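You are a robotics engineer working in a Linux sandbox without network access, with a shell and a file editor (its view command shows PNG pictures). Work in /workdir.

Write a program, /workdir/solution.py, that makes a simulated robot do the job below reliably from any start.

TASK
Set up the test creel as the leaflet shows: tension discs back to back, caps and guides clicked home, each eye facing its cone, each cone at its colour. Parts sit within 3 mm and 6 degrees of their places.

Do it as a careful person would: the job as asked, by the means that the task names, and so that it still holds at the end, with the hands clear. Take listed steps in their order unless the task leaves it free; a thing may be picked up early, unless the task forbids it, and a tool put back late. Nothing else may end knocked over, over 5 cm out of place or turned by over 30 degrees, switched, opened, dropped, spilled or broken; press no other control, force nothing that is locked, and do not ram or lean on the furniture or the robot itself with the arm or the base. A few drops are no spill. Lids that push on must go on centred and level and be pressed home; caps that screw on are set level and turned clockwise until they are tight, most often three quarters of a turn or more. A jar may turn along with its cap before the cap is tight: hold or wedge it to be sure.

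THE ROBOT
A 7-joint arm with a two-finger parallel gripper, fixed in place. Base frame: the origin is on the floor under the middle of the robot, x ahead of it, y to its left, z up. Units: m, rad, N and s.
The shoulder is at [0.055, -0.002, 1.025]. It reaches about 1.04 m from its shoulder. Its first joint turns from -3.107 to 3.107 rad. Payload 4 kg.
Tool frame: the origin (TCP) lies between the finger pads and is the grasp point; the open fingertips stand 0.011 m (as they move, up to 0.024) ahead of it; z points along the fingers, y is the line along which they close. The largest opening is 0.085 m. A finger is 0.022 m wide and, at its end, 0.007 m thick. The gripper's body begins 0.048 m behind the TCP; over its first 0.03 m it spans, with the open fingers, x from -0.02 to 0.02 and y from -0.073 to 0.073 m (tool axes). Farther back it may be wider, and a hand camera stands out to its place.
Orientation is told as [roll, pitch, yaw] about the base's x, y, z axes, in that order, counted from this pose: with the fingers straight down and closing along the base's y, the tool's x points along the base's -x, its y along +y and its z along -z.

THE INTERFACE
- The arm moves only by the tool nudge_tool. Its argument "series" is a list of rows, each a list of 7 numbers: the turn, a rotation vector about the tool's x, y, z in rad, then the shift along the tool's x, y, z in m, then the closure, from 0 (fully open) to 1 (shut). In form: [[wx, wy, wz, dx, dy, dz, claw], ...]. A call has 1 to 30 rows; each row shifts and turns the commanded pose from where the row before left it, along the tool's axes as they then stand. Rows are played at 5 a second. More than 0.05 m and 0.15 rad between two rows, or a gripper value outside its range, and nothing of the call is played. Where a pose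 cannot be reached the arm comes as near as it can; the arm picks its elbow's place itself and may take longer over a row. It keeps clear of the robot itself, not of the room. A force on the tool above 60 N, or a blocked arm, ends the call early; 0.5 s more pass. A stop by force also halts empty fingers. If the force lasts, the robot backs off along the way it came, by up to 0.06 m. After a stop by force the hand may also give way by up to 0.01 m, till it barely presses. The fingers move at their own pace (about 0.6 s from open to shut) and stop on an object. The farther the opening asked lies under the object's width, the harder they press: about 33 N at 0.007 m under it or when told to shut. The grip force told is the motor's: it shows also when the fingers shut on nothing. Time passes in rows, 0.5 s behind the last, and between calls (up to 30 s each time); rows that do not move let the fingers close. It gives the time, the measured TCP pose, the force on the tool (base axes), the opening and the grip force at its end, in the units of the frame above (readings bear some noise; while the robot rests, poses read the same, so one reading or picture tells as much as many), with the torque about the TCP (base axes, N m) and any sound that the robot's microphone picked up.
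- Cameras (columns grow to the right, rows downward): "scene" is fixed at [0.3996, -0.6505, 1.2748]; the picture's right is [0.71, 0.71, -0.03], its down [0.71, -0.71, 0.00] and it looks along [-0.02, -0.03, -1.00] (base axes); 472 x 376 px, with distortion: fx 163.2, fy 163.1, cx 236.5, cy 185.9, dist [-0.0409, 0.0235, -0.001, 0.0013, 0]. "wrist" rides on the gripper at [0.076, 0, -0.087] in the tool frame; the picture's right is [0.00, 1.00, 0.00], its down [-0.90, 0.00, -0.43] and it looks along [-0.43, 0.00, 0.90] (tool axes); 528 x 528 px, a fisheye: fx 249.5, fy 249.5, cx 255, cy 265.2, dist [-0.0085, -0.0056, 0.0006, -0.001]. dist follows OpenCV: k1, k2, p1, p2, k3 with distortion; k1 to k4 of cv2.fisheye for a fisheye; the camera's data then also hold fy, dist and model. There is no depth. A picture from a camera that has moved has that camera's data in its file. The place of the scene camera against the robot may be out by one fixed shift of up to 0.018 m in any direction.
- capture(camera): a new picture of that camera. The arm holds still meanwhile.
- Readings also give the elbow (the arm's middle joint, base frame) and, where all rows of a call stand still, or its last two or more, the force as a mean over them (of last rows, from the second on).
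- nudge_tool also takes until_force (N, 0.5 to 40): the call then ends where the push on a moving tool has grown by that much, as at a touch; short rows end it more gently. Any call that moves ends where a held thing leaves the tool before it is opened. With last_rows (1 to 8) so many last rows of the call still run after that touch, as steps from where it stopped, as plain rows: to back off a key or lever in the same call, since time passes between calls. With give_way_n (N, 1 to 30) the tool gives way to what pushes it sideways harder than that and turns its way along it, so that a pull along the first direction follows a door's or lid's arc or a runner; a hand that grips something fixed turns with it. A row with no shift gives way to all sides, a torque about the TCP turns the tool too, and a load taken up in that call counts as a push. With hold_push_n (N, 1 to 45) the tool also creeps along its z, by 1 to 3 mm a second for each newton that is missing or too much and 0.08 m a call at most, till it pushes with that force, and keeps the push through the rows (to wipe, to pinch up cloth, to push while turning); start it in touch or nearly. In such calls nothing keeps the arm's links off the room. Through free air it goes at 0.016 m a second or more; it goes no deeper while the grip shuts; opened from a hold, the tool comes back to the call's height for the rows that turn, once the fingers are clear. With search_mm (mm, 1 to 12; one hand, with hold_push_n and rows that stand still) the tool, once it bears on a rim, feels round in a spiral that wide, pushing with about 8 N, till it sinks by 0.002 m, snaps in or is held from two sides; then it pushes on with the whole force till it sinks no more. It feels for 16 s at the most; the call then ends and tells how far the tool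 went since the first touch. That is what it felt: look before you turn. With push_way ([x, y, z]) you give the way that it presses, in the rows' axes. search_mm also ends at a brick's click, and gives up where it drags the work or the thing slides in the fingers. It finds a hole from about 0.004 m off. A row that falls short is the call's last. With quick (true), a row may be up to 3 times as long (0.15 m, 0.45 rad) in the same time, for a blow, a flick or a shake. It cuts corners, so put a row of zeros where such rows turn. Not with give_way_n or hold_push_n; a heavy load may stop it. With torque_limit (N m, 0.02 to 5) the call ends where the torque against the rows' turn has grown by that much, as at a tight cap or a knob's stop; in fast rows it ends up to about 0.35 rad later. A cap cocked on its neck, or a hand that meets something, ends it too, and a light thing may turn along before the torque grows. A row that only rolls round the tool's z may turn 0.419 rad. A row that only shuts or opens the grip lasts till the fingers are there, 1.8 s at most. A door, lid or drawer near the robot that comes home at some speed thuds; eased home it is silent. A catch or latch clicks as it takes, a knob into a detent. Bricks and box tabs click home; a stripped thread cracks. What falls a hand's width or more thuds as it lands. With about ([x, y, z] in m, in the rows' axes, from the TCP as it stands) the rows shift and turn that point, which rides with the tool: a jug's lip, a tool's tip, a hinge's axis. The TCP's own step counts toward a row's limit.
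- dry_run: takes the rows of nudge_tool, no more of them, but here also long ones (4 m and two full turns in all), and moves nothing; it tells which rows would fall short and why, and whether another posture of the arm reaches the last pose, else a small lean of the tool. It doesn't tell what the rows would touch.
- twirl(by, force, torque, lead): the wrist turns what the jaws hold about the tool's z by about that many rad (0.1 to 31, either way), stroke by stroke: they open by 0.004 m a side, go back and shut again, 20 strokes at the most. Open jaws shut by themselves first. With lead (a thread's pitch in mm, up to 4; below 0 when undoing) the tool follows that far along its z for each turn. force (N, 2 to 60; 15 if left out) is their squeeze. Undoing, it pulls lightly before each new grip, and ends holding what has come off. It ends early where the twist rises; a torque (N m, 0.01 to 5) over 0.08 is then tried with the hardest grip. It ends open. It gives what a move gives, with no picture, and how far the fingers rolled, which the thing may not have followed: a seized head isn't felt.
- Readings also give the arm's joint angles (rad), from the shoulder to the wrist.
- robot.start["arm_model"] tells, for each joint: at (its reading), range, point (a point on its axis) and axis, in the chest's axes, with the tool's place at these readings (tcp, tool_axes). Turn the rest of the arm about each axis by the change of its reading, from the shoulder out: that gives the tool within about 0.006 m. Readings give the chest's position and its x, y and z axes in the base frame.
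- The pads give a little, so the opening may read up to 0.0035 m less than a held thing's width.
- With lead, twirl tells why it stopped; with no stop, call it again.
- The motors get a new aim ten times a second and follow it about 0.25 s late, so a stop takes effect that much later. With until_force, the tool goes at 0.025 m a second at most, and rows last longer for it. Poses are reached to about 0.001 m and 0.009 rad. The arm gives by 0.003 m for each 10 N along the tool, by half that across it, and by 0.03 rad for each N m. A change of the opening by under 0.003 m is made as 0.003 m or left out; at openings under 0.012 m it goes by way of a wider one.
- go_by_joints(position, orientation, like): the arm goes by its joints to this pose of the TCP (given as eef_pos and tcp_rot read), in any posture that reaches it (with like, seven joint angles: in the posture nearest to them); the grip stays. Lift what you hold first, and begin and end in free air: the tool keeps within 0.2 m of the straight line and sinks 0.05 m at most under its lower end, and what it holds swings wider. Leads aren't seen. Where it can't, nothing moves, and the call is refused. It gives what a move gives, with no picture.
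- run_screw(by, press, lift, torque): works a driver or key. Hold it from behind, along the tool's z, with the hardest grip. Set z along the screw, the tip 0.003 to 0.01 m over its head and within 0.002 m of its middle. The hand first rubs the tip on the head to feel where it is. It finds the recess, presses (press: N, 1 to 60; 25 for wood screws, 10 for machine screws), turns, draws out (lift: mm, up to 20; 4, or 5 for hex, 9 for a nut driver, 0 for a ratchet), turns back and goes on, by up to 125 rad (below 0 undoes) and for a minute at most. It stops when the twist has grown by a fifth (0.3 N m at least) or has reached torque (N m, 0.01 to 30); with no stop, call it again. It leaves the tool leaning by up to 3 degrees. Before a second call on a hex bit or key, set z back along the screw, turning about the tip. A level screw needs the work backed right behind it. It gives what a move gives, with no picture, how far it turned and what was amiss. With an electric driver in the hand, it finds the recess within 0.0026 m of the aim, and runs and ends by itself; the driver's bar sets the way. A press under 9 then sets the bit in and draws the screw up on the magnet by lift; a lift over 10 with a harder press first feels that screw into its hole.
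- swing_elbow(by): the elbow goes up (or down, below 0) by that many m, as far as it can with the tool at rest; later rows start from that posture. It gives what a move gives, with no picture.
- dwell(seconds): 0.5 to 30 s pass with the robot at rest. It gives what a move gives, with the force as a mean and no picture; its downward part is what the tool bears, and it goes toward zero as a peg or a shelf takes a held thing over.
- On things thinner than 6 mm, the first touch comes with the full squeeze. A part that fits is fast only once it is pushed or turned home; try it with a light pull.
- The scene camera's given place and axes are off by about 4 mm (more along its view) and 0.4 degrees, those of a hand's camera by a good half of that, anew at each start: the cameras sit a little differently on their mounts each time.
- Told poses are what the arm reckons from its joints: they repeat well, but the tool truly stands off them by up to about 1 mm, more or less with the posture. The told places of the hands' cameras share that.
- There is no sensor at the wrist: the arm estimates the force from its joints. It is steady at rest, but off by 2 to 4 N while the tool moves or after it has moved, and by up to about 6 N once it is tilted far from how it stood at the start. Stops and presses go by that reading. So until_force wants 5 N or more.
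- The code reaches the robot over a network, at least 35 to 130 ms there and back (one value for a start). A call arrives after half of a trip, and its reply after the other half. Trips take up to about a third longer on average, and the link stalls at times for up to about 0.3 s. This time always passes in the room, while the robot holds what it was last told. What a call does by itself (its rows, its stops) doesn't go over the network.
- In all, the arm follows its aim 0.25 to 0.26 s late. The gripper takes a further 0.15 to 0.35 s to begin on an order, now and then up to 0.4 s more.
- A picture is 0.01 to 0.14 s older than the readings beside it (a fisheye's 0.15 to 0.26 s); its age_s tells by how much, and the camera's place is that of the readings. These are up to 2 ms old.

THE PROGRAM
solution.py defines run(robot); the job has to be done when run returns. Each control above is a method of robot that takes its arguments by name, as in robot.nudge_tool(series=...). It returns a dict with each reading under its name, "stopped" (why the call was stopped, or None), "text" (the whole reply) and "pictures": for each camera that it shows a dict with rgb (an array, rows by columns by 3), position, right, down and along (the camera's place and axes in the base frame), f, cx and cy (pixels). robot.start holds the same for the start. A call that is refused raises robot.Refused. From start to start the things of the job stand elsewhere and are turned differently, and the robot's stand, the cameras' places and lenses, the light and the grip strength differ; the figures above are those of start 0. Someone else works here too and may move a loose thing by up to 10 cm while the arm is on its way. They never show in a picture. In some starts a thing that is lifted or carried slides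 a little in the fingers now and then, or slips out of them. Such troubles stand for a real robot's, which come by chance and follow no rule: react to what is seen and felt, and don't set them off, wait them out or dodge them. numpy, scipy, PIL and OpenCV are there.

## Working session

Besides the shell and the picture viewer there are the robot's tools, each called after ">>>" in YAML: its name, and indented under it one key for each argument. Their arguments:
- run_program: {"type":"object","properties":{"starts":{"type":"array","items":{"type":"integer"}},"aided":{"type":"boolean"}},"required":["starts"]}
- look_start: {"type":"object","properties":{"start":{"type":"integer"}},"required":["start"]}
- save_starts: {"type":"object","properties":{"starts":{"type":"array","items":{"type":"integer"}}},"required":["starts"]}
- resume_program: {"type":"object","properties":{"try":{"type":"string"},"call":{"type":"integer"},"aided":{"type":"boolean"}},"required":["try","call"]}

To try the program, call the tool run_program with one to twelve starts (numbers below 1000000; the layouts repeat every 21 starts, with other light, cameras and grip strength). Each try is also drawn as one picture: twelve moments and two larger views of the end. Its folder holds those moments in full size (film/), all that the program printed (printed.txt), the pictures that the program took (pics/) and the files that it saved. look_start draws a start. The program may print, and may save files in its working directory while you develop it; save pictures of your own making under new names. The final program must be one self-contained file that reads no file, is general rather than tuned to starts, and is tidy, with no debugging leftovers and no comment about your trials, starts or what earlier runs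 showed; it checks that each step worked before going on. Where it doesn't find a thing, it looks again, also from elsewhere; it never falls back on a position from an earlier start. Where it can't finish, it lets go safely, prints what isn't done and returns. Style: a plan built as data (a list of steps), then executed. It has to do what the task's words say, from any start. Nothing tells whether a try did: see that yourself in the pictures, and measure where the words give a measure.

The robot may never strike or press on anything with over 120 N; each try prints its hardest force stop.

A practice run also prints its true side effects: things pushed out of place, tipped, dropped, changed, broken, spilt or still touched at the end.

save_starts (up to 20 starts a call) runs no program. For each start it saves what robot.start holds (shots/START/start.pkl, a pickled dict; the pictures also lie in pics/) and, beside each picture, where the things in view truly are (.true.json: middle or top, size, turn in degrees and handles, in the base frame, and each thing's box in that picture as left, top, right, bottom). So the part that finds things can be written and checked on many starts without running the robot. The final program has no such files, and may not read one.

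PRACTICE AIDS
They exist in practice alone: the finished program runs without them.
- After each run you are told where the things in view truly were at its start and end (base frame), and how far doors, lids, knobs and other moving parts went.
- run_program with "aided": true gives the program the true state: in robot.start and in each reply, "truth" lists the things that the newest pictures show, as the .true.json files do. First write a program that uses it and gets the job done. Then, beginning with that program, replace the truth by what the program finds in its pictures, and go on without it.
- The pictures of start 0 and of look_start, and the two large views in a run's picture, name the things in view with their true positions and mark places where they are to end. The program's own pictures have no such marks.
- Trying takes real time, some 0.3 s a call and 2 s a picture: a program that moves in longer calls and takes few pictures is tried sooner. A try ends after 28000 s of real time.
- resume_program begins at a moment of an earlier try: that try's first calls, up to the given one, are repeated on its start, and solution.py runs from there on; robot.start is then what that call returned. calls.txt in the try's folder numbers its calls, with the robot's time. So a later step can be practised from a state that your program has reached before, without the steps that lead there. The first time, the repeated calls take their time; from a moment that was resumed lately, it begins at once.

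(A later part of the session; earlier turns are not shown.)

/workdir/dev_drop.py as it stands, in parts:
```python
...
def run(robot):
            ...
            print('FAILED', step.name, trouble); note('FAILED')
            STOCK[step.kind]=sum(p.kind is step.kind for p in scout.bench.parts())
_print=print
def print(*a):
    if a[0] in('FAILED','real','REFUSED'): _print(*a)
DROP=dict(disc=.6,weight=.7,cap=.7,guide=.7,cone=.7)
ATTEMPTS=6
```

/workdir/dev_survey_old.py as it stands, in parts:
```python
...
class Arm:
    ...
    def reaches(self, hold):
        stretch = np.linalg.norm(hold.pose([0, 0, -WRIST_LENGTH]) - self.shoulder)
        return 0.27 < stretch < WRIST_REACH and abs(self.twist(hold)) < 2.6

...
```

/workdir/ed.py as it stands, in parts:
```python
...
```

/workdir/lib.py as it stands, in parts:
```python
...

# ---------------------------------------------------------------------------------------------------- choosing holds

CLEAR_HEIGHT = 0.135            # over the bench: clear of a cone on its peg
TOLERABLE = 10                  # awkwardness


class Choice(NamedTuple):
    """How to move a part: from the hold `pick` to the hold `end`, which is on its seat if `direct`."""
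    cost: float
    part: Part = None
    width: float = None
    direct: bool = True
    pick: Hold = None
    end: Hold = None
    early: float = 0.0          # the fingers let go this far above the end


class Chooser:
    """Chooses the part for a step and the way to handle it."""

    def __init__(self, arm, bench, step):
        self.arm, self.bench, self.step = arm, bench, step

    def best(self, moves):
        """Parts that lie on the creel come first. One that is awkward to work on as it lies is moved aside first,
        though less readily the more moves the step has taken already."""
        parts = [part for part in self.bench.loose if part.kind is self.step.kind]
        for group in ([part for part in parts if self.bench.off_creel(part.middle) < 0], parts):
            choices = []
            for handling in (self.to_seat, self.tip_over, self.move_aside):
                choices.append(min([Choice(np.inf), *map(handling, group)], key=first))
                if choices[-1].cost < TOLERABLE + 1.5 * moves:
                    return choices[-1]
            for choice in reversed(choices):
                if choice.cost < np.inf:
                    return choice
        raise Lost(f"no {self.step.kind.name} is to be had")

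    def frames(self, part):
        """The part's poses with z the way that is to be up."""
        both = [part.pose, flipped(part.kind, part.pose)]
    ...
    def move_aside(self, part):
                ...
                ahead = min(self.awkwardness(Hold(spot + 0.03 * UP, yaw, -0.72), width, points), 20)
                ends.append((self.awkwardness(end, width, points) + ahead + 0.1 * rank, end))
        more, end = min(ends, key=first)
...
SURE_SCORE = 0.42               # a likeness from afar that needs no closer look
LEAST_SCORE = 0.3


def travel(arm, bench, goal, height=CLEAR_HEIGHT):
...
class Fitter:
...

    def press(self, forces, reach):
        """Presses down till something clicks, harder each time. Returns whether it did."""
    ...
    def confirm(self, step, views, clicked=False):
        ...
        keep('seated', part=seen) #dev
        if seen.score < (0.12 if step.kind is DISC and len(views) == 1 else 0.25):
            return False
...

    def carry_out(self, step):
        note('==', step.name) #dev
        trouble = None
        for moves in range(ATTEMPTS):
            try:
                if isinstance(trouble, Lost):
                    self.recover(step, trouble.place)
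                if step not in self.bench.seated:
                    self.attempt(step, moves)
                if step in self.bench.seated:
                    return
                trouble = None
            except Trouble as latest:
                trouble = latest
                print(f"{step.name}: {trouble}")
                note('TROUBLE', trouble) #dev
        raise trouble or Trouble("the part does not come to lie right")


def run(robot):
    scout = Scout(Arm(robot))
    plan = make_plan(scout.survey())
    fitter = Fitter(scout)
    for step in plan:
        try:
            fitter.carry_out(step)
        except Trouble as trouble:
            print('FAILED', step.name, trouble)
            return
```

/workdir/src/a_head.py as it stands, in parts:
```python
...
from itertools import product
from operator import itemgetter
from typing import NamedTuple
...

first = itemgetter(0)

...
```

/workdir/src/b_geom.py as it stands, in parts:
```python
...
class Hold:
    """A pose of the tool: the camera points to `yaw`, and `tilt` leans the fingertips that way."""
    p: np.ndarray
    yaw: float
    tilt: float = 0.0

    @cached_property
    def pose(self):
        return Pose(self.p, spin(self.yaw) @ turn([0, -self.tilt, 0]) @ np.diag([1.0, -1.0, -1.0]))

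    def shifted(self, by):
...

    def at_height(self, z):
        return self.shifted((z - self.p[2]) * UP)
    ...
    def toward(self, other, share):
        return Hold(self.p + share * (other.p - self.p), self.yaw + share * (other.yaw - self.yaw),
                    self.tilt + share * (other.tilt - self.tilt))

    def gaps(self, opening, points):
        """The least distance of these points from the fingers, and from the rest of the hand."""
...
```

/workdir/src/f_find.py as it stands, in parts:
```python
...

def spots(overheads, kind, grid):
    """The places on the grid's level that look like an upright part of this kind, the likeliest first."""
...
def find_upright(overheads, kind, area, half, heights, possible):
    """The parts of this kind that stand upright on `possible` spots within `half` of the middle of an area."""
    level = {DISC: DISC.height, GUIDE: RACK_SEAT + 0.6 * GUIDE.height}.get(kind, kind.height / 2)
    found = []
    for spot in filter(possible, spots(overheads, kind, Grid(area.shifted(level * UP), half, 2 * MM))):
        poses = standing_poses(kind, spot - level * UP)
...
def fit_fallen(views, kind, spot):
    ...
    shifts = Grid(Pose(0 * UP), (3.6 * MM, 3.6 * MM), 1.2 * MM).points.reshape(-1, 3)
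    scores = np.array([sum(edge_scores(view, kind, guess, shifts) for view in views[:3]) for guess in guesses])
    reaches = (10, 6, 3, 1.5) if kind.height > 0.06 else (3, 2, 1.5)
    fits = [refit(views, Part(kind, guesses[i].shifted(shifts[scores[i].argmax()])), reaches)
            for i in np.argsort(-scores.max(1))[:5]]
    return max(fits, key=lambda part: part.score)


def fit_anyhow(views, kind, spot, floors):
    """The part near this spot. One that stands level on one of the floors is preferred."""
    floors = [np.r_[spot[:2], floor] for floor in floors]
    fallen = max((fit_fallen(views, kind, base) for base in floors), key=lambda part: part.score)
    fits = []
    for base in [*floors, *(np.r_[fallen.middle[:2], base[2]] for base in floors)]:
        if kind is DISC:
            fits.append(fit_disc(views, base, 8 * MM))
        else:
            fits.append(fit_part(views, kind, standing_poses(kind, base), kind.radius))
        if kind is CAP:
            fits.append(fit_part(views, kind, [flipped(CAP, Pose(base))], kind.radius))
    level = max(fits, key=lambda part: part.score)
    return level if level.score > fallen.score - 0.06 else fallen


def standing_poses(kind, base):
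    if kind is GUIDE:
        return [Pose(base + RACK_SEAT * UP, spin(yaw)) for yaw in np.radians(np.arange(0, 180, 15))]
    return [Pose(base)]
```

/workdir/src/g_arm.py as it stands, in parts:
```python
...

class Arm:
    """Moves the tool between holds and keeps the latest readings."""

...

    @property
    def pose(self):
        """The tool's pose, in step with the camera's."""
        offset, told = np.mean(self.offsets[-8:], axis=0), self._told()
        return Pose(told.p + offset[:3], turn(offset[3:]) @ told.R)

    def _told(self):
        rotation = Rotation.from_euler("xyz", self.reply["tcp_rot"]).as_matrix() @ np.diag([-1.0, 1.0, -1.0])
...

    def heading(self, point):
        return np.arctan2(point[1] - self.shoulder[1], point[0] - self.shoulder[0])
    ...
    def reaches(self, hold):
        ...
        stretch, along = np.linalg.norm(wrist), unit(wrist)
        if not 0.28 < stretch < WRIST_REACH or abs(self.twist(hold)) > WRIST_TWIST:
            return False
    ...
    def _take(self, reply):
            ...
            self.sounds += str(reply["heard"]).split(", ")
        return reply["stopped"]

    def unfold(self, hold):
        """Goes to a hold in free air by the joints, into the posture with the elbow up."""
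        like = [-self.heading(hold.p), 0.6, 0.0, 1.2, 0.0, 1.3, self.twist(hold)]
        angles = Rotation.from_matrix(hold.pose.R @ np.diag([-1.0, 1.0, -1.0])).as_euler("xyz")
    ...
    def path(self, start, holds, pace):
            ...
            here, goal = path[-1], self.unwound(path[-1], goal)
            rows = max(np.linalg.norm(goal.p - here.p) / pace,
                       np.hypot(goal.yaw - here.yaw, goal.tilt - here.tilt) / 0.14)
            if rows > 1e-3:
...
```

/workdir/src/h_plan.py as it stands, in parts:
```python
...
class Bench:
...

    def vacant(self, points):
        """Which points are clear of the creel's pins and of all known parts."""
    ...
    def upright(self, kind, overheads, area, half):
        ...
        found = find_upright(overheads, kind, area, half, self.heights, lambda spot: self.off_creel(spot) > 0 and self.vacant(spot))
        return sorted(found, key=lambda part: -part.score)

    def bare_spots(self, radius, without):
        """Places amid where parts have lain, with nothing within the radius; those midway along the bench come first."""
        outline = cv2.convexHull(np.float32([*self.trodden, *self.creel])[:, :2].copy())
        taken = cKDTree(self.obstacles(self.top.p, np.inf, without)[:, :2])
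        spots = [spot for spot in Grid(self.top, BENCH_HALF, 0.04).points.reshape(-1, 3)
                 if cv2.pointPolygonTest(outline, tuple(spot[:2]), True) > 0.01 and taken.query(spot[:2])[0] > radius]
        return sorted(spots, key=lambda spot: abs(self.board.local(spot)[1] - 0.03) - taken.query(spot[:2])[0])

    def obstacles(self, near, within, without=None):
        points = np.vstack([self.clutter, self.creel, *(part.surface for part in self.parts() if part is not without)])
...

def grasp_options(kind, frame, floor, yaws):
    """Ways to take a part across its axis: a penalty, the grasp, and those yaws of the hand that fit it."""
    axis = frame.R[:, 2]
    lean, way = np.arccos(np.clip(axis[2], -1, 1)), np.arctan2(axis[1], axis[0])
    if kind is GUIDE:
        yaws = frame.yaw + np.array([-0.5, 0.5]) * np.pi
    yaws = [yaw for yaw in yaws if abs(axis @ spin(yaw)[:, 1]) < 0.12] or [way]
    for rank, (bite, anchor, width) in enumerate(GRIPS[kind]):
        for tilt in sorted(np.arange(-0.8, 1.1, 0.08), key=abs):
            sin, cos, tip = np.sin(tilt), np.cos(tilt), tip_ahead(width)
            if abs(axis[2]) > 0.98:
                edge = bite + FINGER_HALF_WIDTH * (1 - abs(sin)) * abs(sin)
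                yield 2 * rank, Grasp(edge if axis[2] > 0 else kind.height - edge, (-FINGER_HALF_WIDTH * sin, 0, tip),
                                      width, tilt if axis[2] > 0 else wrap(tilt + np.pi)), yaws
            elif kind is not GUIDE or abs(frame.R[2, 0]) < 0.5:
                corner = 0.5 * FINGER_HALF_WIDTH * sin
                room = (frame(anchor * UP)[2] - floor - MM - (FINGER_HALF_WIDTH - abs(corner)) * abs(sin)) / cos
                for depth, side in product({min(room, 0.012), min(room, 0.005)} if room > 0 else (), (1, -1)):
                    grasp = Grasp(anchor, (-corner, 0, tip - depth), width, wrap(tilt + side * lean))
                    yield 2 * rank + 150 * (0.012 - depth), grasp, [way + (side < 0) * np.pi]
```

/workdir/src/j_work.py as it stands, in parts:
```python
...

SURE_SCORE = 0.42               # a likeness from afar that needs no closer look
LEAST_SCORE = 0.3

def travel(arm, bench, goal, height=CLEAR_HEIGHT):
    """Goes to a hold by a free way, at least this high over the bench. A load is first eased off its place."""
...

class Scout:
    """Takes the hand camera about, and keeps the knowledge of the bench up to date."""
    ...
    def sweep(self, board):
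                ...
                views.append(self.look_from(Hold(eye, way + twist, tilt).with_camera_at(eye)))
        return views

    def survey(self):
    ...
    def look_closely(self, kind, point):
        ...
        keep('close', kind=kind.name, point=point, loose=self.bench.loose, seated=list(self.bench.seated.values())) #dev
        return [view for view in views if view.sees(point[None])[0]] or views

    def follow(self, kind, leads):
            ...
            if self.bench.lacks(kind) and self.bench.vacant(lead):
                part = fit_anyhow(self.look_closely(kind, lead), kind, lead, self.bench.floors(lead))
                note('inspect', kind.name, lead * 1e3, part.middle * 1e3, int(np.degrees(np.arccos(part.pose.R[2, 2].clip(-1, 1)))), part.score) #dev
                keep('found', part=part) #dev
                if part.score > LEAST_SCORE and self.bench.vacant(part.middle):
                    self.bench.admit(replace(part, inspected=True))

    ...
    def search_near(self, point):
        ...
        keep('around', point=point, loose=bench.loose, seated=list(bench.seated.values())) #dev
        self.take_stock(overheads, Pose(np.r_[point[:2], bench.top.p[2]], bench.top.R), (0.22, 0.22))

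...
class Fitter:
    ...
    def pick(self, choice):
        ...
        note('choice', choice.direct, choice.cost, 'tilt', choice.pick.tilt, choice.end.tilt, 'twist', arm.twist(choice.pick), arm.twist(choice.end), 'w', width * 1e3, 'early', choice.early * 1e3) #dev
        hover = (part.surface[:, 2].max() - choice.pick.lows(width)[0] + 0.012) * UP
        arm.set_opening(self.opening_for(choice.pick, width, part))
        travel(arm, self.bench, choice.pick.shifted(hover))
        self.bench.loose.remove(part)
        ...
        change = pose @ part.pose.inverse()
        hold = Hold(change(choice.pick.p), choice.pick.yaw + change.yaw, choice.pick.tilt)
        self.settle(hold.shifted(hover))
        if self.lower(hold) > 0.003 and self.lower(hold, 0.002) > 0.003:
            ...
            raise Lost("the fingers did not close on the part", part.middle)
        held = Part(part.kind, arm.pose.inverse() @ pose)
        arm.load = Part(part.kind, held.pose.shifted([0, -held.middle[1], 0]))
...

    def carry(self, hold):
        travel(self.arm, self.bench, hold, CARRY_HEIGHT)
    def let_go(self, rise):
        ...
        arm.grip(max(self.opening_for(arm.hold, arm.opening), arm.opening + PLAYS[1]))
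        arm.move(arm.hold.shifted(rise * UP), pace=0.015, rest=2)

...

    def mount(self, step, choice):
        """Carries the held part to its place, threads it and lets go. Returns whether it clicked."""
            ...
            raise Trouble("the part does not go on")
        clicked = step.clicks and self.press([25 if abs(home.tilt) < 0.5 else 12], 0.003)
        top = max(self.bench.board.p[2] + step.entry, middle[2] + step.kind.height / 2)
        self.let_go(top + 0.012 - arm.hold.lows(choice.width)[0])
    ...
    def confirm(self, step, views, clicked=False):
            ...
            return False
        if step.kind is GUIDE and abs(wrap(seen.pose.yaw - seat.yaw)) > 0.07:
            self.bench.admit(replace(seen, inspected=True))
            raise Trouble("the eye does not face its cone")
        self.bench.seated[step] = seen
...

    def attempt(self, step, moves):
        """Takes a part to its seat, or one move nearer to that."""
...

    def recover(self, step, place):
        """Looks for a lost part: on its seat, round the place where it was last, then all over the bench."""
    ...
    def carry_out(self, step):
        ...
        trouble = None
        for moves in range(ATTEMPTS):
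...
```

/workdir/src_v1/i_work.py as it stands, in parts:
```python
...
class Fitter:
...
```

```bash
cd /workdir; cp -r src src_v2; python - <<'E'
from ed import *
# ---- arm
sub('g_arm.py','like = [-self.heading(hold.p), 0.6','like = [self.heading(hold.p), 0.6')
sub('g_arm.py','0.28 < stretch','0.27 < stretch')
sub('g_arm.py','''        return reply["stopped"]
''','''        return reply["stopped"] or (OUT_OF_REACH if OUT_OF_REACH in reply["text"] else None)
''')
sub('g_arm.py','''class Arm:
''','''OUT_OF_REACH = "out of reach"


class Arm:
''')
sub('g_arm.py','''    def heading(self, point):''','''    @property
    def contorted(self):
        """Whether the wrist has flipped over or the elbow has swung far aside, as happens after steep tilts."""
        joints = self.reply["joint angles"]
        return joints[5] < 0 or abs(joints[4]) > 1.1

    def heading(self, point):''')
cut('j_work.py','def travel(','class Scout','''def straighten(arm, bench):
    """Brings the arm back into its usual posture, high above everything."""
    level = max(bench.top.p[2] + 0.3, bench.heights.image.max() + 0.1)
    arm.move(arm.hold.at_height(level), pace=0.03)
    heading = arm.heading(arm.hold.p)
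    if arm.hold.p[2] < level - 0.08:
        arm.move(Hold(arm.hold.p, heading).at_height(level), pace=0.02)
    arm.unfold(Hold(arm.at(heading, 0.45, level), heading))


def travel(arm, bench, goal, height=CLEAR_HEIGHT):
    """Goes to a hold by a free way, at least this high over the bench. A load is first eased off its place."""
    for again in (False, True):
        if again or (arm.contorted and not arm.load):
            note('STRAIGHTEN', again, np.array(arm.reply['joint angles'])) #dev
            straighten(arm, bench)
        start = arm.hold.shifted(0.02 * UP) if arm.load else arm.hold
        route = Router(arm, bench, bench.top.p[2] + height).route(start, goal)
        stopped = arm.load and arm.move(start, pace=0.008)
        stopped = stopped or arm.move(*route, pace=0.03 if arm.load else 0.04, rest=2)
        if stopped != OUT_OF_REACH:
            break
    if stopped:
        raise Trouble(stopped)


''')
# ---- bench
sub('h_plan.py','''    def vacant(self, points):''','''    def under(self, point):
        return Pose(np.r_[point[:2], self.top.p[2]], self.top.R)

    def open_views(self, views, point):
        """The pictures in which nothing known stands before the point; all of them, if those are too few."""
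        known = cKDTree(self.obstacles(point, 0.3 + across(point, self.top.p)))
        steps = np.arange(0.018, 0.12, 0.004)[:, None]
        free = [view for view in views if view.sees(point[None])[0]
                and known.query(point + steps * unit(view.position - point))[0].min() > 0.006]
        return free if len(free) >= 2 else views

    def vacant(self, points):''')
cut('h_plan.py','    def bare_spots','    def obstacles','''    def bare_spots(self, radius, without):
        """Places amid where parts have lain, with nothing within the radius; the roomiest come first."""
        outline = cv2.convexHull(np.float32([*self.trodden, *self.creel])[:, :2].copy())
        taken = cKDTree(self.obstacles(self.top.p, np.inf, without)[:, :2])
        spots = [spot for spot in Grid(self.top, BENCH_HALF, 0.04).points.reshape(-1, 3)
                 if cv2.pointPolygonTest(outline, tuple(spot[:2]), True) > 0.01 and taken.query(spot[:2])[0] > radius]
        return sorted(spots, key=lambda spot: 0.5 * abs(self.board.local(spot)[1]) - taken.query(spot[:2])[0])

''')
cut('h_plan.py','def grasp_options',None,'''def grasp_options(kind, frame, floor, yaws):
    """Ways to take a part across its axis: a penalty, the grasp, and those yaws of the hand that fit it."""
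    axis = frame.R[:, 2]
    lean, way = np.arccos(np.clip(axis[2], -1, 1)), np.arctan2(axis[1], axis[0])
    if kind is GUIDE:
        yaws = frame.yaw + np.array([-0.5, 0.5]) * np.pi
    yaws = [yaw for yaw in yaws if abs(axis @ spin(yaw)[:, 1]) < 0.12] or [way]
    for rank, (bite, anchor, width) in enumerate(GRIPS[kind]):
        for tilt in sorted(np.arange(-0.8, 1.1, 0.08), key=abs):
            sin, cos, tip = np.sin(tilt), np.cos(tilt), tip_ahead(width)
            if abs(axis[2]) > 0.98:
                edge = bite + FINGER_HALF_WIDTH * (1 - abs(sin)) * abs(sin)
                yield 2 * rank, Grasp(edge if axis[2] > 0 else kind.height - edge, (-FINGER_HALF_WIDTH * sin, 0, tip),
                                      width, tilt if axis[2] > 0 else wrap(tilt + np.pi)), yaws
            elif kind is not GUIDE or abs(frame.R[2, 0]) < 0.3:
                corner = 0.5 * FINGER_HALF_WIDTH * sin
                room = (frame(anchor * UP)[2] - floor - MM - (FINGER_HALF_WIDTH - abs(corner)) * abs(sin)) / cos
                for depth, side in product({min(room, 0.012), min(room, 0.005)} if room > 0 else (), (1, -1)):
                    grasp = Grasp(anchor, (-corner, 0, tip - depth), width, wrap(tilt + side * lean))
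                    yield 2 * rank + 150 * (0.012 - depth), grasp, [way + (side < 0) * np.pi]


''')
E
./build.sh; cat > t22.py <<'E'
from dv import *
for c in pickle.load(open('cases.pkl','rb')):
    if c['i'] in (1020,1077,1099,1033):
        k=KINDS[c['kind']]; p=fit_fallen(c['views'],k,np.r_[c['point'][:2],c['B'].p[2]-.014]); print(c['i'],p.score,p.pose.R[2]*100,(p.pose(.031*UP)[2]-p.surface[:,2].min())*1e3,(p.surface[:,2].min()-c['B'].p[2]+.014)*1e3,sorted({round(float(g.tilt),2) for _,g,_ in grasp_options(k,p.pose,p.surface[:,2].min(),[]) if g.tilt>0}))
E
python t22.py
```

```text
1033 0.5908831119397667 [-0.1 87.1 49.1] 18.38320788283565 -1.325916913787596 [0.26, 0.34, 0.42, 0.5, 0.58, 0.66, 0.74, 0.82, 0.9, 0.98, 1.06, 1.14, 1.22, 1.3, 1.38, 1.46, 1.54, 1.62, 1.7, 1.78, 1.86, 1.94, 2.02, 2.1]
1020 0.6303415950116112 [  1.6  98.7 -16. ] 6.6421908996655565 0.7904089808215987 [0.93, 1.01, 1.09, 1.17, 1.25, 1.33, 1.41, 1.49, 1.57, 1.65, 1.73, 1.81, 1.89, 1.97, 2.05, 2.13, 2.21, 2.29, 2.37, 2.45, 2.53, 2.61, 2.69, 2.77]
1077 0.6029917453870759 [  7.3  98.9 -12.7] 7.1513338913062885 0.10913712334669097 [0.9, 0.98, 1.06, 1.14, 1.22, 1.3, 1.38, 1.46, 1.54, 1.62, 1.7, 1.78, 1.86, 1.94, 2.02, 2.1, 2.18, 2.26, 2.34, 2.42, 2.5, 2.58, 2.66, 2.74]
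1099 0.6197161221538818 [ -3.2  98.7 -16. ] 6.618366936845477 0.15024345878599138 [0.93, 1.01, 1.09, 1.17, 1.25, 1.33, 1.41, 1.49, 1.57, 1.65, 1.73, 1.81, 1.89, 1.97, 2.05, 2.13, 2.21, 2.29, 2.37, 2.45, 2.53, 2.61, 2.69, 2.77]
```

```bash
cd /workdir; python - <<'E'
from ed import *
sub('h_plan.py','''            elif kind is not GUIDE or abs(frame.R[2, 0]) < 0.3:
''','''            else:
''')
sub('h_plan.py','''    for rank, (bite, anchor, width) in enumerate(GRIPS[kind]):
''','''    for rank, (bite, anchor, width) in enumerate(GRIPS[kind]):
        if kind.plate and abs(axis[2]) <= 0.98:
            width = 2 * MM * np.abs(spin(way)[:, 1] @ frame.R[:, :2]) @ kind.plate[2:]
''')
open('src/i_choose.py','w').write('''# ---------------------------------------------------------------------------------------------------- choosing holds

CLEAR_HEIGHT = 0.135            # over the bench: clear of a cone on its peg
TOLERABLE = 12                  # awkwardness


class Choice(NamedTuple):
    """How to move a part: from the hold `pick` to the hold `end`, which is on its seat if `direct`."""
    cost: float
    part: Part = None
    width: float = None
    direct: bool = True
    pick: Hold = None
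    end: Hold = None
    early: float = 0.0          # the fingers let go this far above the end

    @property
    def outcome(self):
        return replace(self.part, pose=self.end.pose @ self.pick.pose.inverse() @ self.part.pose)


NO_CHOICE = Choice(np.inf)


def choose(arm, bench, step):
    """The part to take for a step, and how. Those on the creel come first; an awkward one may be moved aside."""
    parts = [part for part in bench.loose if part.kind is step.kind]
    for group in ([part for part in parts if bench.off_creel(part.middle) < 0], parts):
        handlings = [Handling(arm, bench, step, part) for part in group]
        choice = min([NO_CHOICE, *(each.onward(each.part) for each in handlings)], key=first)
        if choice.cost > TOLERABLE:
            for each in handlings:
                choice = min(choice, each.move_aside(choice.cost), key=first)
        if choice.cost < np.inf:
            return choice
    raise Lost(f"no {step.kind.name} can be taken")


class Handling:
    """The ways to handle one part in a step."""

    def __init__(self, arm, bench, step, part):
        self.arm, self.bench, self.step, self.part = arm, bench, step, part

    def around(self, point):
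        return self.bench.obstacles(point, 0.35, without=self.part)

    @cached_property
    def spots(self):
        return self.bench.bare_spots(self.part.kind.radius + 0.02, self.part)[:16]

    def frames(self, part):
        """The part's poses with z the way that is to be up."""
        both = [part.pose, flipped(part.kind, part.pose)]
        return both if part.kind is WEIGHT else [both[self.step.inverted]]

    def yaws(self, point):
        return self.arm.heading(point) + np.radians(np.arange(-150, 151, 10))

    def awkwardness(self, hold, width, points):
        """What speaks against working in this hold; infinite if it is out of reach or the hand would hit something."""
        arm = self.arm
        clear_of_bench = hold.lows(width)[1] - self.bench.top.p[2]
        if clear_of_bench < 0.005 or not (arm.reaches(hold) and arm.reaches(hold.shifted(CLEAR_HEIGHT * UP))):
            return np.inf
        fingers, body = np.min([hold.gaps(opening, points) for opening in (width, width + min(PLAYS))], axis=0)
        if fingers < 0.001 or body < 0.004:
            return np.inf
        return (3 * abs(hold.tilt) + 0.3 * abs(arm.twist(hold)) + 0.1 * arm.twist(hold) ** 4
                + 5 * (1 - min(fingers / 0.011, 1)) ** 2 + 5 * (1 - min(body / 0.027, clear_of_bench / 0.015, 1)) ** 2)

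    def easiest(self, holds, width, points):
        """The least awkward of these holds, after its awkwardness."""
        return min(((self.awkwardness(hold, width, points), hold) for hold in holds), key=first)

    def cheapest(self, part, suits, ending):
        """The cheapest choice among the grasps that suit; `ending(grasp)` gives the cost of the rest, and the rest."""
        best, points = NO_CHOICE, self.around(part.middle)
        for frame in self.frames(part):
            for penalty, grasp, yaws in grasp_options(part.kind, frame, part.surface[:, 2].min(), self.yaws(frame.p)):
                if suits(grasp) and penalty + 3 * abs(grasp.hold(frame, yaws[0]).tilt) < best.cost:
                    cost, pick = self.easiest([grasp.hold(frame, yaw) for yaw in yaws], grasp.width, points)
                    if penalty + cost < best.cost:
                        more, direct, *end = ending(grasp)
                        choice = Choice(penalty + cost + more, part, grasp.width, direct, pick, *end)
                        best = min(best, choice, key=first)
        return best

    def onward(self, part):
        upside_down = all(frame.R[2, 2] < -0.7 for frame in self.frames(part))
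        return self.tip_over(part) if upside_down else self.to_seat(part)

    def to_seat(self, part):
        """A fallen guide may go into its socket facing any way; it is then taken again from above."""
        step, seat = self.step, self.bench.seat(self.step)
        turns = [(0, self.yaws(seat.p))]
        if step.kind is GUIDE:
            turns = [(0, seat.yaw + np.array([-0.5, 0.5]) * np.pi)] + [(3, self.yaws(seat.p))] * (not part.level)
        points = self.around(seat.p)
        own = across(points, seat.p) < DISC.radius + MM

        def ending(grasp):
            stack = points[own & (across(points, seat.p) > grasp.width / 2 - MM), 2].max(initial=0)
            early = max(0.0, stack + MM - grasp.hold(seat, 0).lows(grasp.width)[0])
            for rise in np.arange(early, step.entry - step.seat - 0.005, 0.012):
                options = []
                for penalty, yaws in turns:
                    holds = [grasp.hold(seat.shifted(rise * UP), yaw) for yaw in yaws]
                    cost, hold = self.easiest(holds, grasp.width, points[~own])
                    options.append((penalty + cost + 50 * rise, True, hold.shifted(-rise * UP), rise))
                if min(map(first, options)) < np.inf:
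                    return min(options, key=first)
            return np.inf, True

        return self.cheapest(part, lambda grasp: -0.85 < grasp.tilt < 1.4, ending)

    def tip_over(self, part):
        """Lays a part that is upside down on its side; a disc is leant so far that it falls right over."""
        surroundings = [(spot, self.around(spot)) for spot in self.spots]

        def ending(grasp):
            lean, options = np.copysign(1.1 if part.kind is DISC else np.pi / 2, grasp.tilt), [(np.inf, False)]
            for rank, (spot, points) in enumerate(surroundings):
                holds = [grasp.hold(resting(part.kind, spin(yaw) @ turn([0, lean, 0]), spot), yaw)
                         for yaw in self.yaws(spot)[::3]]
                rise = max(0.0, spot[2] + 0.008 - holds[0].lows(grasp.width)[1])
                cost, hold = self.easiest([hold.shifted(rise * UP) for hold in holds], grasp.width, points)
                options.append((TOLERABLE + cost + 0.1 * rank + 300 * rise, False, hold.shifted(-rise * UP), rise))
            return min(options, key=first)

        return self.cheapest(part, lambda grasp: abs(grasp.tilt) < 2.6, ending)

    def any_grasp(self):
        """The easiest hold on the part, whichever way it lies: its cost, the part's width and the hold."""
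        part, points, best = self.part, self.around(self.part.middle), (np.inf, None, None)
        surface, axis = part.surface, part.pose.R[:, 2]
        yaws = np.arctan2(axis[1], axis[0]) + np.radians(np.arange(0, 360, 15))
        for yaw, tilt, along in product(yaws, (0, 0.3, -0.3, 0.6), (0, 0.25, -0.25)):
            hold = Hold(part.middle + along * part.kind.height * axis, yaw, tilt)
            x, y, z = hold.pose.local(surface).T
            y, z = (each[np.abs(x) < FINGER_HALF_WIDTH] for each in (y, z))
            width = np.ptp(y)
            contact = max(z[y > y.max() - 0.3 * MM].min(), z[y < y.min() + 0.3 * MM].min())
            slant = abs(np.sin(2 * np.arccos(hold.pose.R[:, 1] @ axis)))
            for bite in (0.014, 0.009, 0.006, 0.0035) if width < FULL_OPENING - max(PLAYS) else ():
                pick = replace(hold, p=hold.pose([0, y.min() + width / 2, contact + bite - tip_ahead(width)]))
                penalty = 8 * slant + 4 * abs(along) + 0.015 / bite
                if penalty < best[0] and pick.lows(width)[0] > self.bench.top.p[2] + MM:
                    best = min(best, (penalty + self.awkwardness(pick, width, points), width, pick), key=first)
        return best

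    def move_aside(self, bound):
        """Takes the part to where there is room, and turns it so that the hand can lean over its top."""
        part, (cost, width, pick) = self.part, self.any_grasp()
        if cost + 8 >= bound:
            return NO_CHOICE
        axis, ends = self.frames(part)[0].R[:, 2], []
        for rank, spot in enumerate(self.spots):
            points = self.around(spot)
            taken = cKDTree(points[:, :2])
            for yaw in self.arm.heading(spot) + np.array([1.3, -1.3, 2, -2]):
                by = yaw - np.arctan2(axis[1], axis[0])
                place = spot + spin(by) @ (pick.p - np.r_[part.middle[:2], part.surface[:, 2].min()])
                choice = Choice(cost, part, width, False, pick, Hold(place, pick.yaw + by, pick.tilt))
                if taken.query(choice.outcome.surface[:, :2])[0].min() > 0.012:
                    ahead = min(self.awkwardness(Hold(spot + 0.03 * UP, yaw, -0.72), width, points), 20)
                    more = self.awkwardness(choice.end, width, points) + 0.1 * rank
                    ends.append((ahead + more, choice._replace(cost=cost + more)))
        for _, choice in sorted(ends, key=first)[:8]:
            total = choice.cost + self.onward(choice.outcome).cost
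            if total < np.inf:
                return choice._replace(cost=total)
        return NO_CHOICE


''')
E
./build.sh; cat > t8.py <<'E'
"""planner on random fallen poses"""
from dv import *
import lib,sys,collections
lib.note=lambda*a:None
f=sys.argv[1]; N=int(sys.argv[2]); rng=np.random.default_rng(int(sys.argv[3]))
log,V,K,B=loadrun(f); n=K[0][1]; vs=[v for c,v in V.items() if c<=n][-26:]; del V
b=Bench(B,vs)
for kind in STOCK:
    for p in b.upright(kind,b.at_first,b.top,BENCH_HALF):
        if p.score>.35 and b.lacks(kind) and b.vacant(p.middle): b.admit(p)
class R: start=pickle.load(open('shots/%d/start.pkl'%(int(f.split('start')[1])%21),'rb'))
arm=Arm(R)
def desc(c): return '%s%.0f'%('' if c.direct else 'M' if c.pick.tilt==c.end.tilt else 'T',c.cost)
for s in make_plan(dict(pink=.1,teal=0,yellow=-.1)):
    c=choose(arm,b,s); p=c.part; b.loose.remove(p)
    if s.column==0:
      keepl=b.loose; o=[]; t=time.time()
      while len(o)<N:
          lean={GUIDE:1.73,DISC:np.pi*(not s.inverted),WEIGHT:np.pi/2,CAP:rng.choice([.5,.5,1])*np.pi}.get(s.kind,1.67)
          u=rng.random(); spot=p.middle*u+b.seat(s).p*(1-u)+rng.normal(0,.06,3); spot[2]=b.board.p[2] if b.off_creel(spot)<0 else b.top.p[2]
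          q=Part(s.kind,resting(s.kind,spin(rng.random()*6.28)@turn([lean,0,0]),spot))
          b.loose=keepl
          if cKDTree(b.obstacles(spot,9)).query(q.surface[q.surface[:,2]>spot[2]+.004])[0].min()<.0035 or not b.vacant(q.middle): continue
          b.loose=[x for x in keepl if x.kind is not s.kind]+[q]
          try: o.append(desc(choose(arm,b,s)))
          except Lost: o.append('none(%d,%d)'%tuple(B.local(spot)[:2]*1e3)+'%.0f'%Handling(arm,b,s,q).any_grasp()[0])
      print(s.name[7:],' '.join(o),'|',round((time.time()-t)/N,1))
      b.loose=keepl
    b.seated[s]=Part(s.kind,flipped(s.kind,b.seat(s)) if s.inverted else b.seat(s))
E
export OMP_NUM_THREADS=1; (timeout 560 python t8.py runs/013_start6 10 1 > v/o1.txt 2>&1 &  timeout 560 python t8.py runs/013_start12 10 2 > v/o2.txt 2>&1; wait); cat v/o1.txt v/o2.txt
```

```text
/workdir/lib.py:1476: RuntimeWarning: invalid value encountered in arccos
  slant = abs(np.sin(2 * np.arccos(hold.pose.R[:, 1] @ axis)))
lower disc T25 T32 T25 T25 T25 T25 T25 M29 T29 M33 | 2.2
upper disc M33 T26 M32 T25 T25 T26 T25 T26 T25 T25 | 2.0
weight 12 M18 M11 M19 M10 M23 10 M14 M15 M17 | 1.6
cap M17 11 M21 M18 M16 T21 T18 11 T20 10 | 1.3
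guide 11 M17 9 M24 8 M13 M14 M16 M12 16 | 0.4
ne 9 7 M9 M22 8 12 M11 8 M9 M25 | 0.6
/workdir/lib.py:1476: RuntimeWarning: invalid value encountered in arccos
  slant = abs(np.sin(2 * np.arccos(hold.pose.R[:, 1] @ axis)))
lower disc M32 T29 M29 M28 T26 T28 T29 M33 T28 M34 | 2.9
upper disc T25 T30 T32 T31 T29 M28 T26 T27 T25 T28 | 2.8
weight 11 14 7 M12 6 M16 9 7 8 M20 | 1.0
cap T18 M23 M10 M20 M13 12 M15 8 T17 T17 | 1.6
guide M14 11 11 M19 M13 M18 M14 M15 M13 15 | 0.3
ne none(-233,-138)inf none(-198,-162)inf none(-92,-333)inf none(-243,-207)inf 14 M23 none(-263,-290)inf none(-336,-288)inf none(-316,-274)inf none(-246,-221)inf | 0.2
```

```bash
cd /workdir; cat t15.py; python t15.py runs/013_start12
```

```text
from dv import *
import sys
ims=[]
for f in sorted(sum([glob.glob(a+'/keep.pkl') for a in sys.argv[1:]],[])):
    log,V,K,B=loadrun(f[:-9]); top=B.shifted(-.014*UP); G=Grid(top,(.7,.36),.002)
    O=[Overhead(v,top) for i,v in V.items() if 10<i<63]
    im=u8(np.dstack([agreement(O,G,lambda t:t.rgb[...,c]) for c in range(3)]))
    C=K[0][2]['clutter']; C=C[C[:,2]>.755]; C=C[np.argsort(C[:,2])]
    for c,q in zip(C,G.pixel(C)): cv2.circle(im,(int(q[0]),int(q[1])),1,[int(x) for x in cv2.applyColorMap(np.uint8([[min(255,(c[2]-.74)*1500)]]),cv2.COLORMAP_JET)[0,0][::-1]],-1)
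    for t in K[0][2]['loose']:
        p=part(t); q=G.pixel(p.middle); cv2.circle(im,(int(q[0]),int(q[1])),int(p.kind.radius/.002)+2,(255,0,255),1)
    im=im[:,::-1].copy(); cv2.putText(im,f[5:-9],(5,350),0,.5,(255,255,0)); ims.append(im)
ims+=[0*ims[0]]*(len(ims)%2)
cv2.imwrite('v/a.png',np.vstack([np.hstack(ims[i:i+2]) for i in range(0,len(ims),2)])[:,:,::-1])
```

View /workdir/v/a.png

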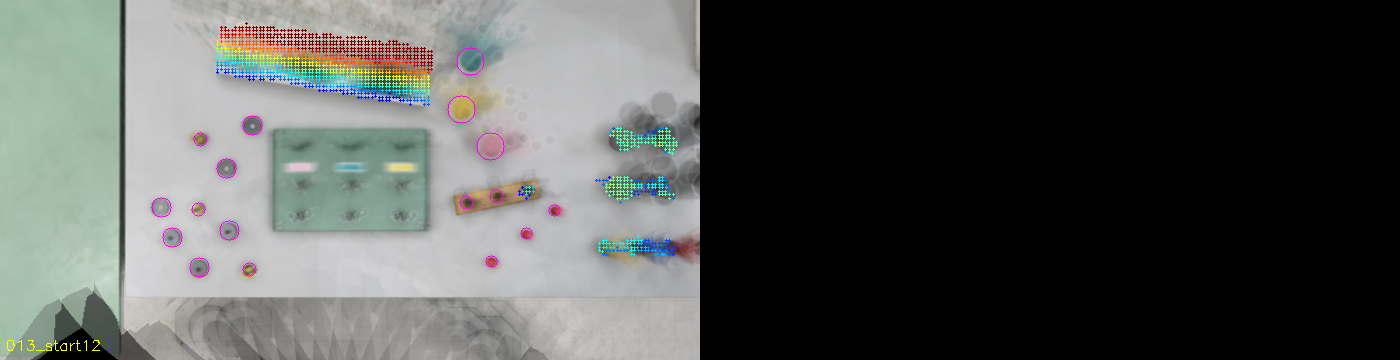

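```bash
cd /workdir; python - <<'E'
from ed import *
sub('b_geom.py','''    """A pose of the tool: the camera points to `yaw`, and `tilt` leans the fingertips that way."""''','''    """A pose of the tool: the camera points to `yaw`; `tilt` leans the fingertips that way, `roll` sideways."""''')
sub('b_geom.py','''    tilt: float = 0.0

''','''    tilt: float = 0.0
    roll: float = 0.0

''')
sub('b_geom.py','''turn([0, -self.tilt, 0]) @ np.diag([1.0, -1.0, -1.0]))
''','''turn([0, -self.tilt, 0]) @ turn([np.pi + self.roll, 0, 0]))

    @property
    def angles(self):
        return np.array([self.yaw, self.tilt, self.roll])
''')
cut('b_geom.py','        return Hold(self.p + share','    def gaps','''        return Hold(self.p + share * (other.p - self.p), *(self.angles + share * (other.angles - self.angles)))

''')
sub('g_arm.py','''            rows = max(np.linalg.norm(goal.p - here.p) / pace,
                       np.hypot(goal.yaw - here.yaw, goal.tilt - here.tilt) / 0.14)''','''            rows = max(np.linalg.norm(goal.p - here.p) / pace, np.linalg.norm(goal.angles - here.angles) / 0.14)''')
sub('i_choose.py','''        for yaw, tilt, along in product(yaws, (0, 0.3, -0.3, 0.6), (0, 0.25, -0.25)):
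            hold = Hold(part.middle + along * part.kind.height * axis, yaw, tilt)
''','''        for roll, tilt, along, yaw in product((0, 0.3, -0.3, 0.55, -0.55), (0, 0.3, -0.3, 0.6, 0.85), (0, 0.3, -0.3), yaws):
            hold = Hold(part.middle + along * part.kind.height * axis, yaw, tilt, roll)
''')
sub('i_choose.py','''            slant = abs(np.sin(2 * np.arccos(hold.pose.R[:, 1] @ axis)))
''','''            slant = 2 * abs(hold.pose.R[:, 1] @ axis) * np.linalg.norm(np.cross(hold.pose.R[:, 1], axis))
''')
sub('i_choose.py','if penalty < best[0] and','if penalty + 3 * abs(tilt) + 6 * abs(roll) < best[0] and')
sub('i_choose.py','(3 * abs(hold.tilt) + 0.3','(3 * abs(hold.tilt) + 6 * abs(hold.roll) + 0.3')
sub('i_choose.py','Hold(place, pick.yaw + by, pick.tilt)','replace(pick, p=place, yaw=pick.yaw + by)')
sub('i_choose.py','total = choice.cost + self','total = 2 + choice.cost + self')
sub('j_work.py','hold = Hold(change(choice.pick.p), choice.pick.yaw + change.yaw, choice.pick.tilt)','hold = replace(choice.pick, p=change(choice.pick.p), yaw=choice.pick.yaw + change.yaw)')
# ---- finding
cut('f_find.py','def fit_anyhow',None,'''def fit_anyhow(views, kind, spot, floors):
    """The part near this spot, fallen or standing level on one of the floors."""
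    floors = [np.r_[spot[:2], floor] for floor in floors]
    fallen = max((fit_fallen(views, kind, base) for base in floors), key=by_score)
    fits = []
    for base in [*floors, *(np.r_[fallen.middle[:2], base[2]] for base in floors)]:
        if kind is DISC:
            fits.append(fit_disc(views, base, 8 * MM))
        else:
            fits.append(fit_part(views, kind, standing_poses(kind, base), kind.radius))
        if kind is GUIDE:
            fits.append(fit_part(views, kind, standing_poses(kind, base + RACK_SEAT * UP), kind.radius))
        if kind is CAP:
            fits.append(fit_part(views, kind, [flipped(CAP, Pose(base))], kind.radius))
    level = max(fits, key=by_score)
    doubt = 0.06 if abs(fallen.pose.R[2, 2]) > 0.97 else 0.0
    return level if level.score > fallen.score - doubt else fallen


def standing_poses(kind, base):
    return [Pose(base, spin(yaw)) for yaw in np.radians(np.arange(0, 180 if kind is GUIDE else 1, 15))]


''')
sub('a_head.py','first = itemgetter(0)','first, by_score = itemgetter(0), attrgetter("score")')
sub('a_head.py','import itemgetter','import attrgetter, itemgetter')
sub('f_find.py','''    level = {DISC: DISC.height, GUIDE: RACK_SEAT + 0.6 * GUIDE.height}.get(kind, kind.height / 2)
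''','''    level = {DISC: 1.0, GUIDE: 0.6}.get(kind, 0.5) * kind.height
    grid = Grid(area.shifted((level + RACK_SEAT * (kind is GUIDE)) * UP), half, 2 * MM)
''')
sub('f_find.py','spots(overheads, kind, Grid(area.shifted(level * UP), half, 2 * MM))','spots(overheads, kind, grid)')
sub('f_find.py','for view in views[:3]) for guess','for view in views[:4]) for guess')
sub('f_find.py','np.argsort(-scores.max(1))[:5]]\n    return max(fits, key=lambda part: part.score)','np.argsort(-scores.max(1))[:8]]\n    return max(fits, key=by_score)')
sub('j_work.py','SURE_SCORE = 0.42 ','SURE_SCORE = 0.39 ')
E
./build.sh; sed -i 's/    if s.column==0:/    if s.column==0 and sys.argv[4] in s.name:/' t8.py; export OMP_NUM_THREADS=1; (timeout 560 python t8.py runs/013_start10 14 1 cone > v/o1.txt 2>&1 &  timeout 560 python t8.py runs/013_start12 14 2 cone > v/o2.txt 2>&1; wait); cat v/o1.txt v/o2.txt
```

```text
ne M26 9 M23 M13 M27 M18 8 M19 M13 M22 M23 M24 10 M17 | 1.0
ne none(-54,18)inf M20 M22 M24 M19 M24 M24 M26 none(-226,-249)inf M22 M29 M22 M21 none(-291,-257)inf | 1.9
```

```bash
cd /workdir; python - <<'E'
from ed import *
sub('b_geom.py','''    def at_height(self, z):''','''    def drawn_back(self, rise):
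        """The hold lifted along the finger pads."""
        closing = self.pose.R[:, 1]
        way = UP - closing[2] * closing
        return self.shifted(rise * way / way[2])

    def at_height(self, z):''')
sub('h_plan.py','''    def bare_spots(''','''    def identify(self, kind, views, lead):
        """The part of this kind that close pictures show at a place or near it."""
        def fit(spot):
            part = fit_anyhow(self.open_views(views, spot), kind, spot, self.floors(spot))
            return replace(part, score=part.score * self.vacant(part.middle), inspected=True)

        part = fit(lead)
        if part.score < 0.5:
            overheads, area, half = [Overhead(view, self.top) for view in views], self.under(lead), (0.07, 0.07)
            spots = [each.middle for each in self.upright(kind, overheads, area, half)[:1]]
            spots += new_spots(self.at_first, overheads, kind, area, half, self.vacant)[:2]
            part = max([part, *map(fit, spots)], key=by_score)
            part = max(part, fit(part.middle), key=by_score)
        return part

    def bare_spots(''')
sub('h_plan.py','cKDTree(self.obstacles(point, 0.3 + across(point, self.top.p)))','cKDTree(self.obstacles(point, np.inf))')
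sub('h_plan.py','return sorted(found, key=lambda part: -part.score)','return sorted(found, key=by_score, reverse=True)')
sub('j_work.py','''        return [view for view in views if view.sees(point[None])[0]] or views
''','''        return views
''')
sub('j_work.py','fit_anyhow(self.look_closely(kind, lead), kind, lead, self.bench.floors(lead))','self.bench.identify(kind, self.look_closely(kind, lead), lead)')
sub('j_work.py','''LEAST_SCORE and self.bench.vacant(part.middle):
                    self.bench.admit(replace(part, inspected=True))''','''LEAST_SCORE:
                    self.bench.admit(part)''')
sub('j_work.py','Pose(np.r_[point[:2], bench.top.p[2]], bench.top.R)','bench.under(point)')
sub('j_work.py','hover = (part.surface[:, 2].max() - choice.pick.lows(width)[0] + 0.012) * UP','hover = part.surface[:, 2].max() - choice.pick.lows(width)[0] + 0.012')
sub('j_work.py','choice.pick.shifted(hover)','choice.pick.drawn_back(hover)')
sub('j_work.py','hold.shifted(hover)','hold.drawn_back(hover)')
sub('j_work.py','arm.move(arm.hold.shifted(rise * UP), pace=0.015, rest=2)','arm.move(arm.hold.drawn_back(rise), pace=0.015, rest=2)')
cut('j_work.py','        held = Part(part.kind, arm.pose','    def carry(','''        arm.load = Part(part.kind, (arm.pose.inverse() @ pose).shifted(arm.pose.local(hold.p) * [0, -1, 0]))
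        if part.kind is GUIDE and across(self.bench.pins, part.middle).min() < 0.005:
            arm.move(hold.shifted(0.045 * UP), pace=0.005)
        return hold

''')
sub('j_work.py','''        clicked = step.clicks and self.press([25 if abs(home.tilt) < 0.5 else 12], 0.003)
''','''        due = step.clicks and self.faces_right(step, home.pose @ arm.load.pose)
        clicked = due and self.press([25 if abs(home.tilt) < 0.5 else 12], 0.003)
''')
sub('j_work.py','''    def mount(self''','''    def faces_right(self, step, pose):
        return step.kind is not GUIDE or abs(wrap(pose.yaw - self.bench.board.yaw, np.pi)) < 0.07

    def mount(self''')
sub('j_work.py','''        if step.kind is GUIDE and abs(wrap(seen.pose.yaw - seat.yaw)) > 0.07:
            self.bench''','''        if not self.faces_right(step, seen.pose):
            if len(views) == 1:
                return False
            self.bench''')
sub('j_work.py','does not face its cone"','does not face its cone yet"')
cut('j_work.py','    def attempt(','    def recover','''    def attempt(self, step):
        """Takes a part to its seat, or one move nearer to that."""
        choice, seat = choose(self.arm, self.bench, step), self.bench.seat(step)
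        origin = self.pick(choice)
        if not choice.direct:
            return self.set_down(choice.end.shifted(choice.early * UP))
        try:
            clicked = self.mount(step, choice)
        finally:
            if self.arm.load:
                self.set_down(origin)
        if not (choice.part.level and self.confirm(step, [self.arm.look()], clicked)):
            if not self.confirm(step, self.scout.look_closely(step.kind, seat.p), clicked):
                raise Lost("the part is not to be seen on its seat", seat.p)

''')
sub('j_work.py','for moves in range(ATTEMPTS)','for _ in range(ATTEMPTS)')
sub('j_work.py','self.attempt(step, moves)','self.attempt(step)')
E
./build.sh; cat > t23.py <<'E'
import sys,lib
from dv import *
lib.note=lambda*a:None
C=pickle.load(open('cases.pkl','rb'))
for f in sys.argv[1:]:
    log,V,K,B=loadrun(f); n=K[0][1]; vs=[v for c,v in V.items() if c<=n][-26:]; del V
    b=Bench(B,vs); b._explain([part(t) for t in K[0][2]['loose']]); o=[]; t0=time.time()
    for c in C:
        if c['f']!=f: continue
        b.loose=[part(t) for t in c['loose']]; b.seated=dict(enumerate(part(t) for t in c['seated'])); t=c['t']
        if not b.vacant(np.array(t['centre'])): continue
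        p=b.identify(KINDS[c['kind']],c['views'],c['point']); a=np.degrees(np.arccos(p.pose.R[2,2].clip(-1,1))); e=1e3*np.linalg.norm(p.middle-t['centre'])
        ok=e<3 and min(abs(a-t.get('tilt',0)),abs(180-a-t.get('tilt',0)) if p.kind is WEIGHT else 99)<8
        o.append('%d'%(100*p.score) if ok else '\n  [%d %s lead%.0f at(%d,%d,%d) true%d got%d e%.0f s%.2f]'%(c['i'],c['kind'][-4:],1e3*across(t['centre'],c['point']),*B.local(t['centre'])*1e3,t.get('tilt',0),a,e,p.score))
    print(f,round((time.time()-t0)/max(1,len(o))),'s',' '.join(o))
E
export OMP_NUM_THREADS=1; (timeout 570 python t23.py runs/013_start10 runs/013_start11 > v/o1.txt 2>&1 &  timeout 570 python t23.py runs/013_start12 runs/013_start6 > v/o2.txt 2>&1; wait); cat v/o1.txt v/o2.txt
```

```text
runs/013_start10 2 s 50 60 62 63 58 60 61 61 72 68 62 63 61 
  [1029  cap lead2 at(-27,12,9) true89 got0 e2 s0.57] 60 62
runs/013_start11 3 s 47 53 60 50 61 59 59 59 66 66 50
runs/013_start12 4 s 64 62 46 65 66 66 59 61 40 63
runs/013_start6 5 s 59 56 
  [182 disc lead16 at(199,-11,2) true124 got137 e6 s0.13] 44 58 43 59 60 45 54 58 67 64 47 68 66 69 63 61 61 61 60 62 62
```

```bash
cd /workdir; ls v | head -50
```

```text
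a.png
b.png
o1.txt
o2.txt
s0.png
s8.png
s9.png
```

```bash
cd /workdir; python - <<'E'
from ed import *
sub('i_choose.py','''    def move_aside(self, bound):''','''    def parking(self, choice):
        """A hold that sets the part down, as it was taken, where there is room; a guide goes back to its hole."""
        part, pick = self.part, choice.pick
        for spot in self.spots if not (part.kind is GUIDE and part.level) else ():
            hold = self.carried(pick, spot, self.arm.heading(spot) - self.arm.heading(pick.p))
            if self.awkwardness(hold, choice.width, self.around(spot)) < TOLERABLE:
                return hold
        return None

    def carried(self, pick, spot, by):
        """The hold in which the part rests on the spot, turned by this angle."""
        base = np.r_[self.part.middle[:2], self.part.surface[:, 2].min()]
        return replace(pick, p=spot + spin(by) @ (pick.p - base), yaw=pick.yaw + by)

    def move_aside(self, bound):''')
cut('i_choose.py','                by = yaw - np.arctan2','                if taken','''                end = self.carried(pick, spot, yaw - np.arctan2(axis[1], axis[0]))
                choice = Choice(cost, part, width, False, pick, end)
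''')
sub('i_choose.py','self.awkwardness(choice.end, width','self.awkwardness(end, width')
sub('j_work.py','self.set_down(origin)','self.set_down(Handling(self.arm, self.bench, step, choice.part).parking(choice) or origin)')
sub('j_work.py','''    def press(self, forces''','''    def empty_hand(self):
        """Lowers a part that is still held till it rests on something, and lets go."""
        if self.arm.load:
            self.lower(self.arm.hold.at_height(self.bench.top.p[2]), 0.003)
            self.arm.relax()
            self.let_go(0.05)

    def press(self, forces''')
cut('j_work.py','    def carry_out',None,'''    def carry_out(self, step):
        note('==', step.name) #dev
        trouble = None
        for _ in range(ATTEMPTS):
            try:
                self.empty_hand()
                if isinstance(trouble, Lost):
                    self.recover(step, trouble.place)
                if step not in self.bench.seated:
                    self.attempt(step)
                if step in self.bench.seated:
                    return
                trouble = None
            except Trouble as latest:
                trouble = latest
                print(f"{step.name}: {trouble}")
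                note('TROUBLE', trouble) #dev
        raise Trouble(f"the {step.name} could not be fitted")

    def review(self):
        """Strikes off the caps, guides and cones that no longer show on their seats."""
        scout = self.scout
        views = scout.look_at(self.bench.board.p, 0.27, CLEAR_HEIGHT)
        for step in [step for step in self.bench.seated if step.kind not in (DISC, WEIGHT)]:
            note('review', step.name, scout.on_seat(step, views).score) #dev
            if scout.on_seat(step, views).score < SEATED_SCORE:
                closer = scout.look_closely(step.kind, self.bench.seat(step).p)
                if scout.on_seat(step, closer).score < SEATED_SCORE:
                    del self.bench.seated[step]

    def undone(self, plan):
        return [step for step in plan if step not in self.bench.seated]

    def execute(self, plan):
        for _ in range(2):
            for step in self.undone(plan):
                self.carry_out(step)
            self.review()
            if not self.undone(plan):
                return

    def withdraw(self):
        """Ends with the hand empty, open and well above everything."""
        with suppress(Trouble):
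            self.empty_hand()
        self.arm.move(self.arm.hold.at_height(self.bench.top.p[2] + 0.3))
        self.arm.grip(FULL_OPENING)


def run(robot):
    scout = Scout(Arm(robot))
    try:
        plan = make_plan(scout.survey())
    except (Trouble, robot.Refused) as trouble:
        print(f"Nothing is done: {trouble}.")
        return
    fitter = Fitter(scout)
    try:
        fitter.execute(plan)
    except (Trouble, robot.Refused) as trouble:
        print(f"Stopping: {trouble}.")
    fitter.withdraw()
    undone = ", ".join(step.name for step in fitter.undone(plan))
    print(f"Not done: {undone}." if undone else "The creel is set up.")
''')
sub('j_work.py','LEAST_SCORE = 0.3\n','LEAST_SCORE = 0.3\nSEATED_SCORE = 0.25\n')
sub('j_work.py','len(views) == 1 else 0.25)','len(views) == 1 else SEATED_SCORE)')
E
cat > final.sh <<'E'
#!/bin/bash
cat src/[a-z]_*.py > lib.py
grep -v '#dev$' lib.py > solution.py
E
chmod +x final.sh; python - <<'E'
s=open('/workdir/dev_drop.py').read()
s=s.replace("            STOCK[step.kind]=sum(p.kind is step.kind for p in scout.bench.parts())\n","            STOCK[step.kind]=sum(p.kind is step.kind for p in scout.bench.parts())\n    fitter.review(); fitter.withdraw()\n").replace("DROP=dict(disc=.6,weight=.7,cap=.7,guide=.7,cone=.7)","DROP=dict(disc=.3,weight=.5,cap=.7,guide=.9,cone=.8)").replace("ATTEMPTS=6","ATTEMPTS=7")
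open('/workdir/dev_drop.py','w').write(s)
E
./build.sh dev_drop.py dev_rec.py; python -m pyflakes lib.py 2>&1 | grep -v "'note'\|'keep'" | head
```

```text
python3.13: No module named pyflakes
```

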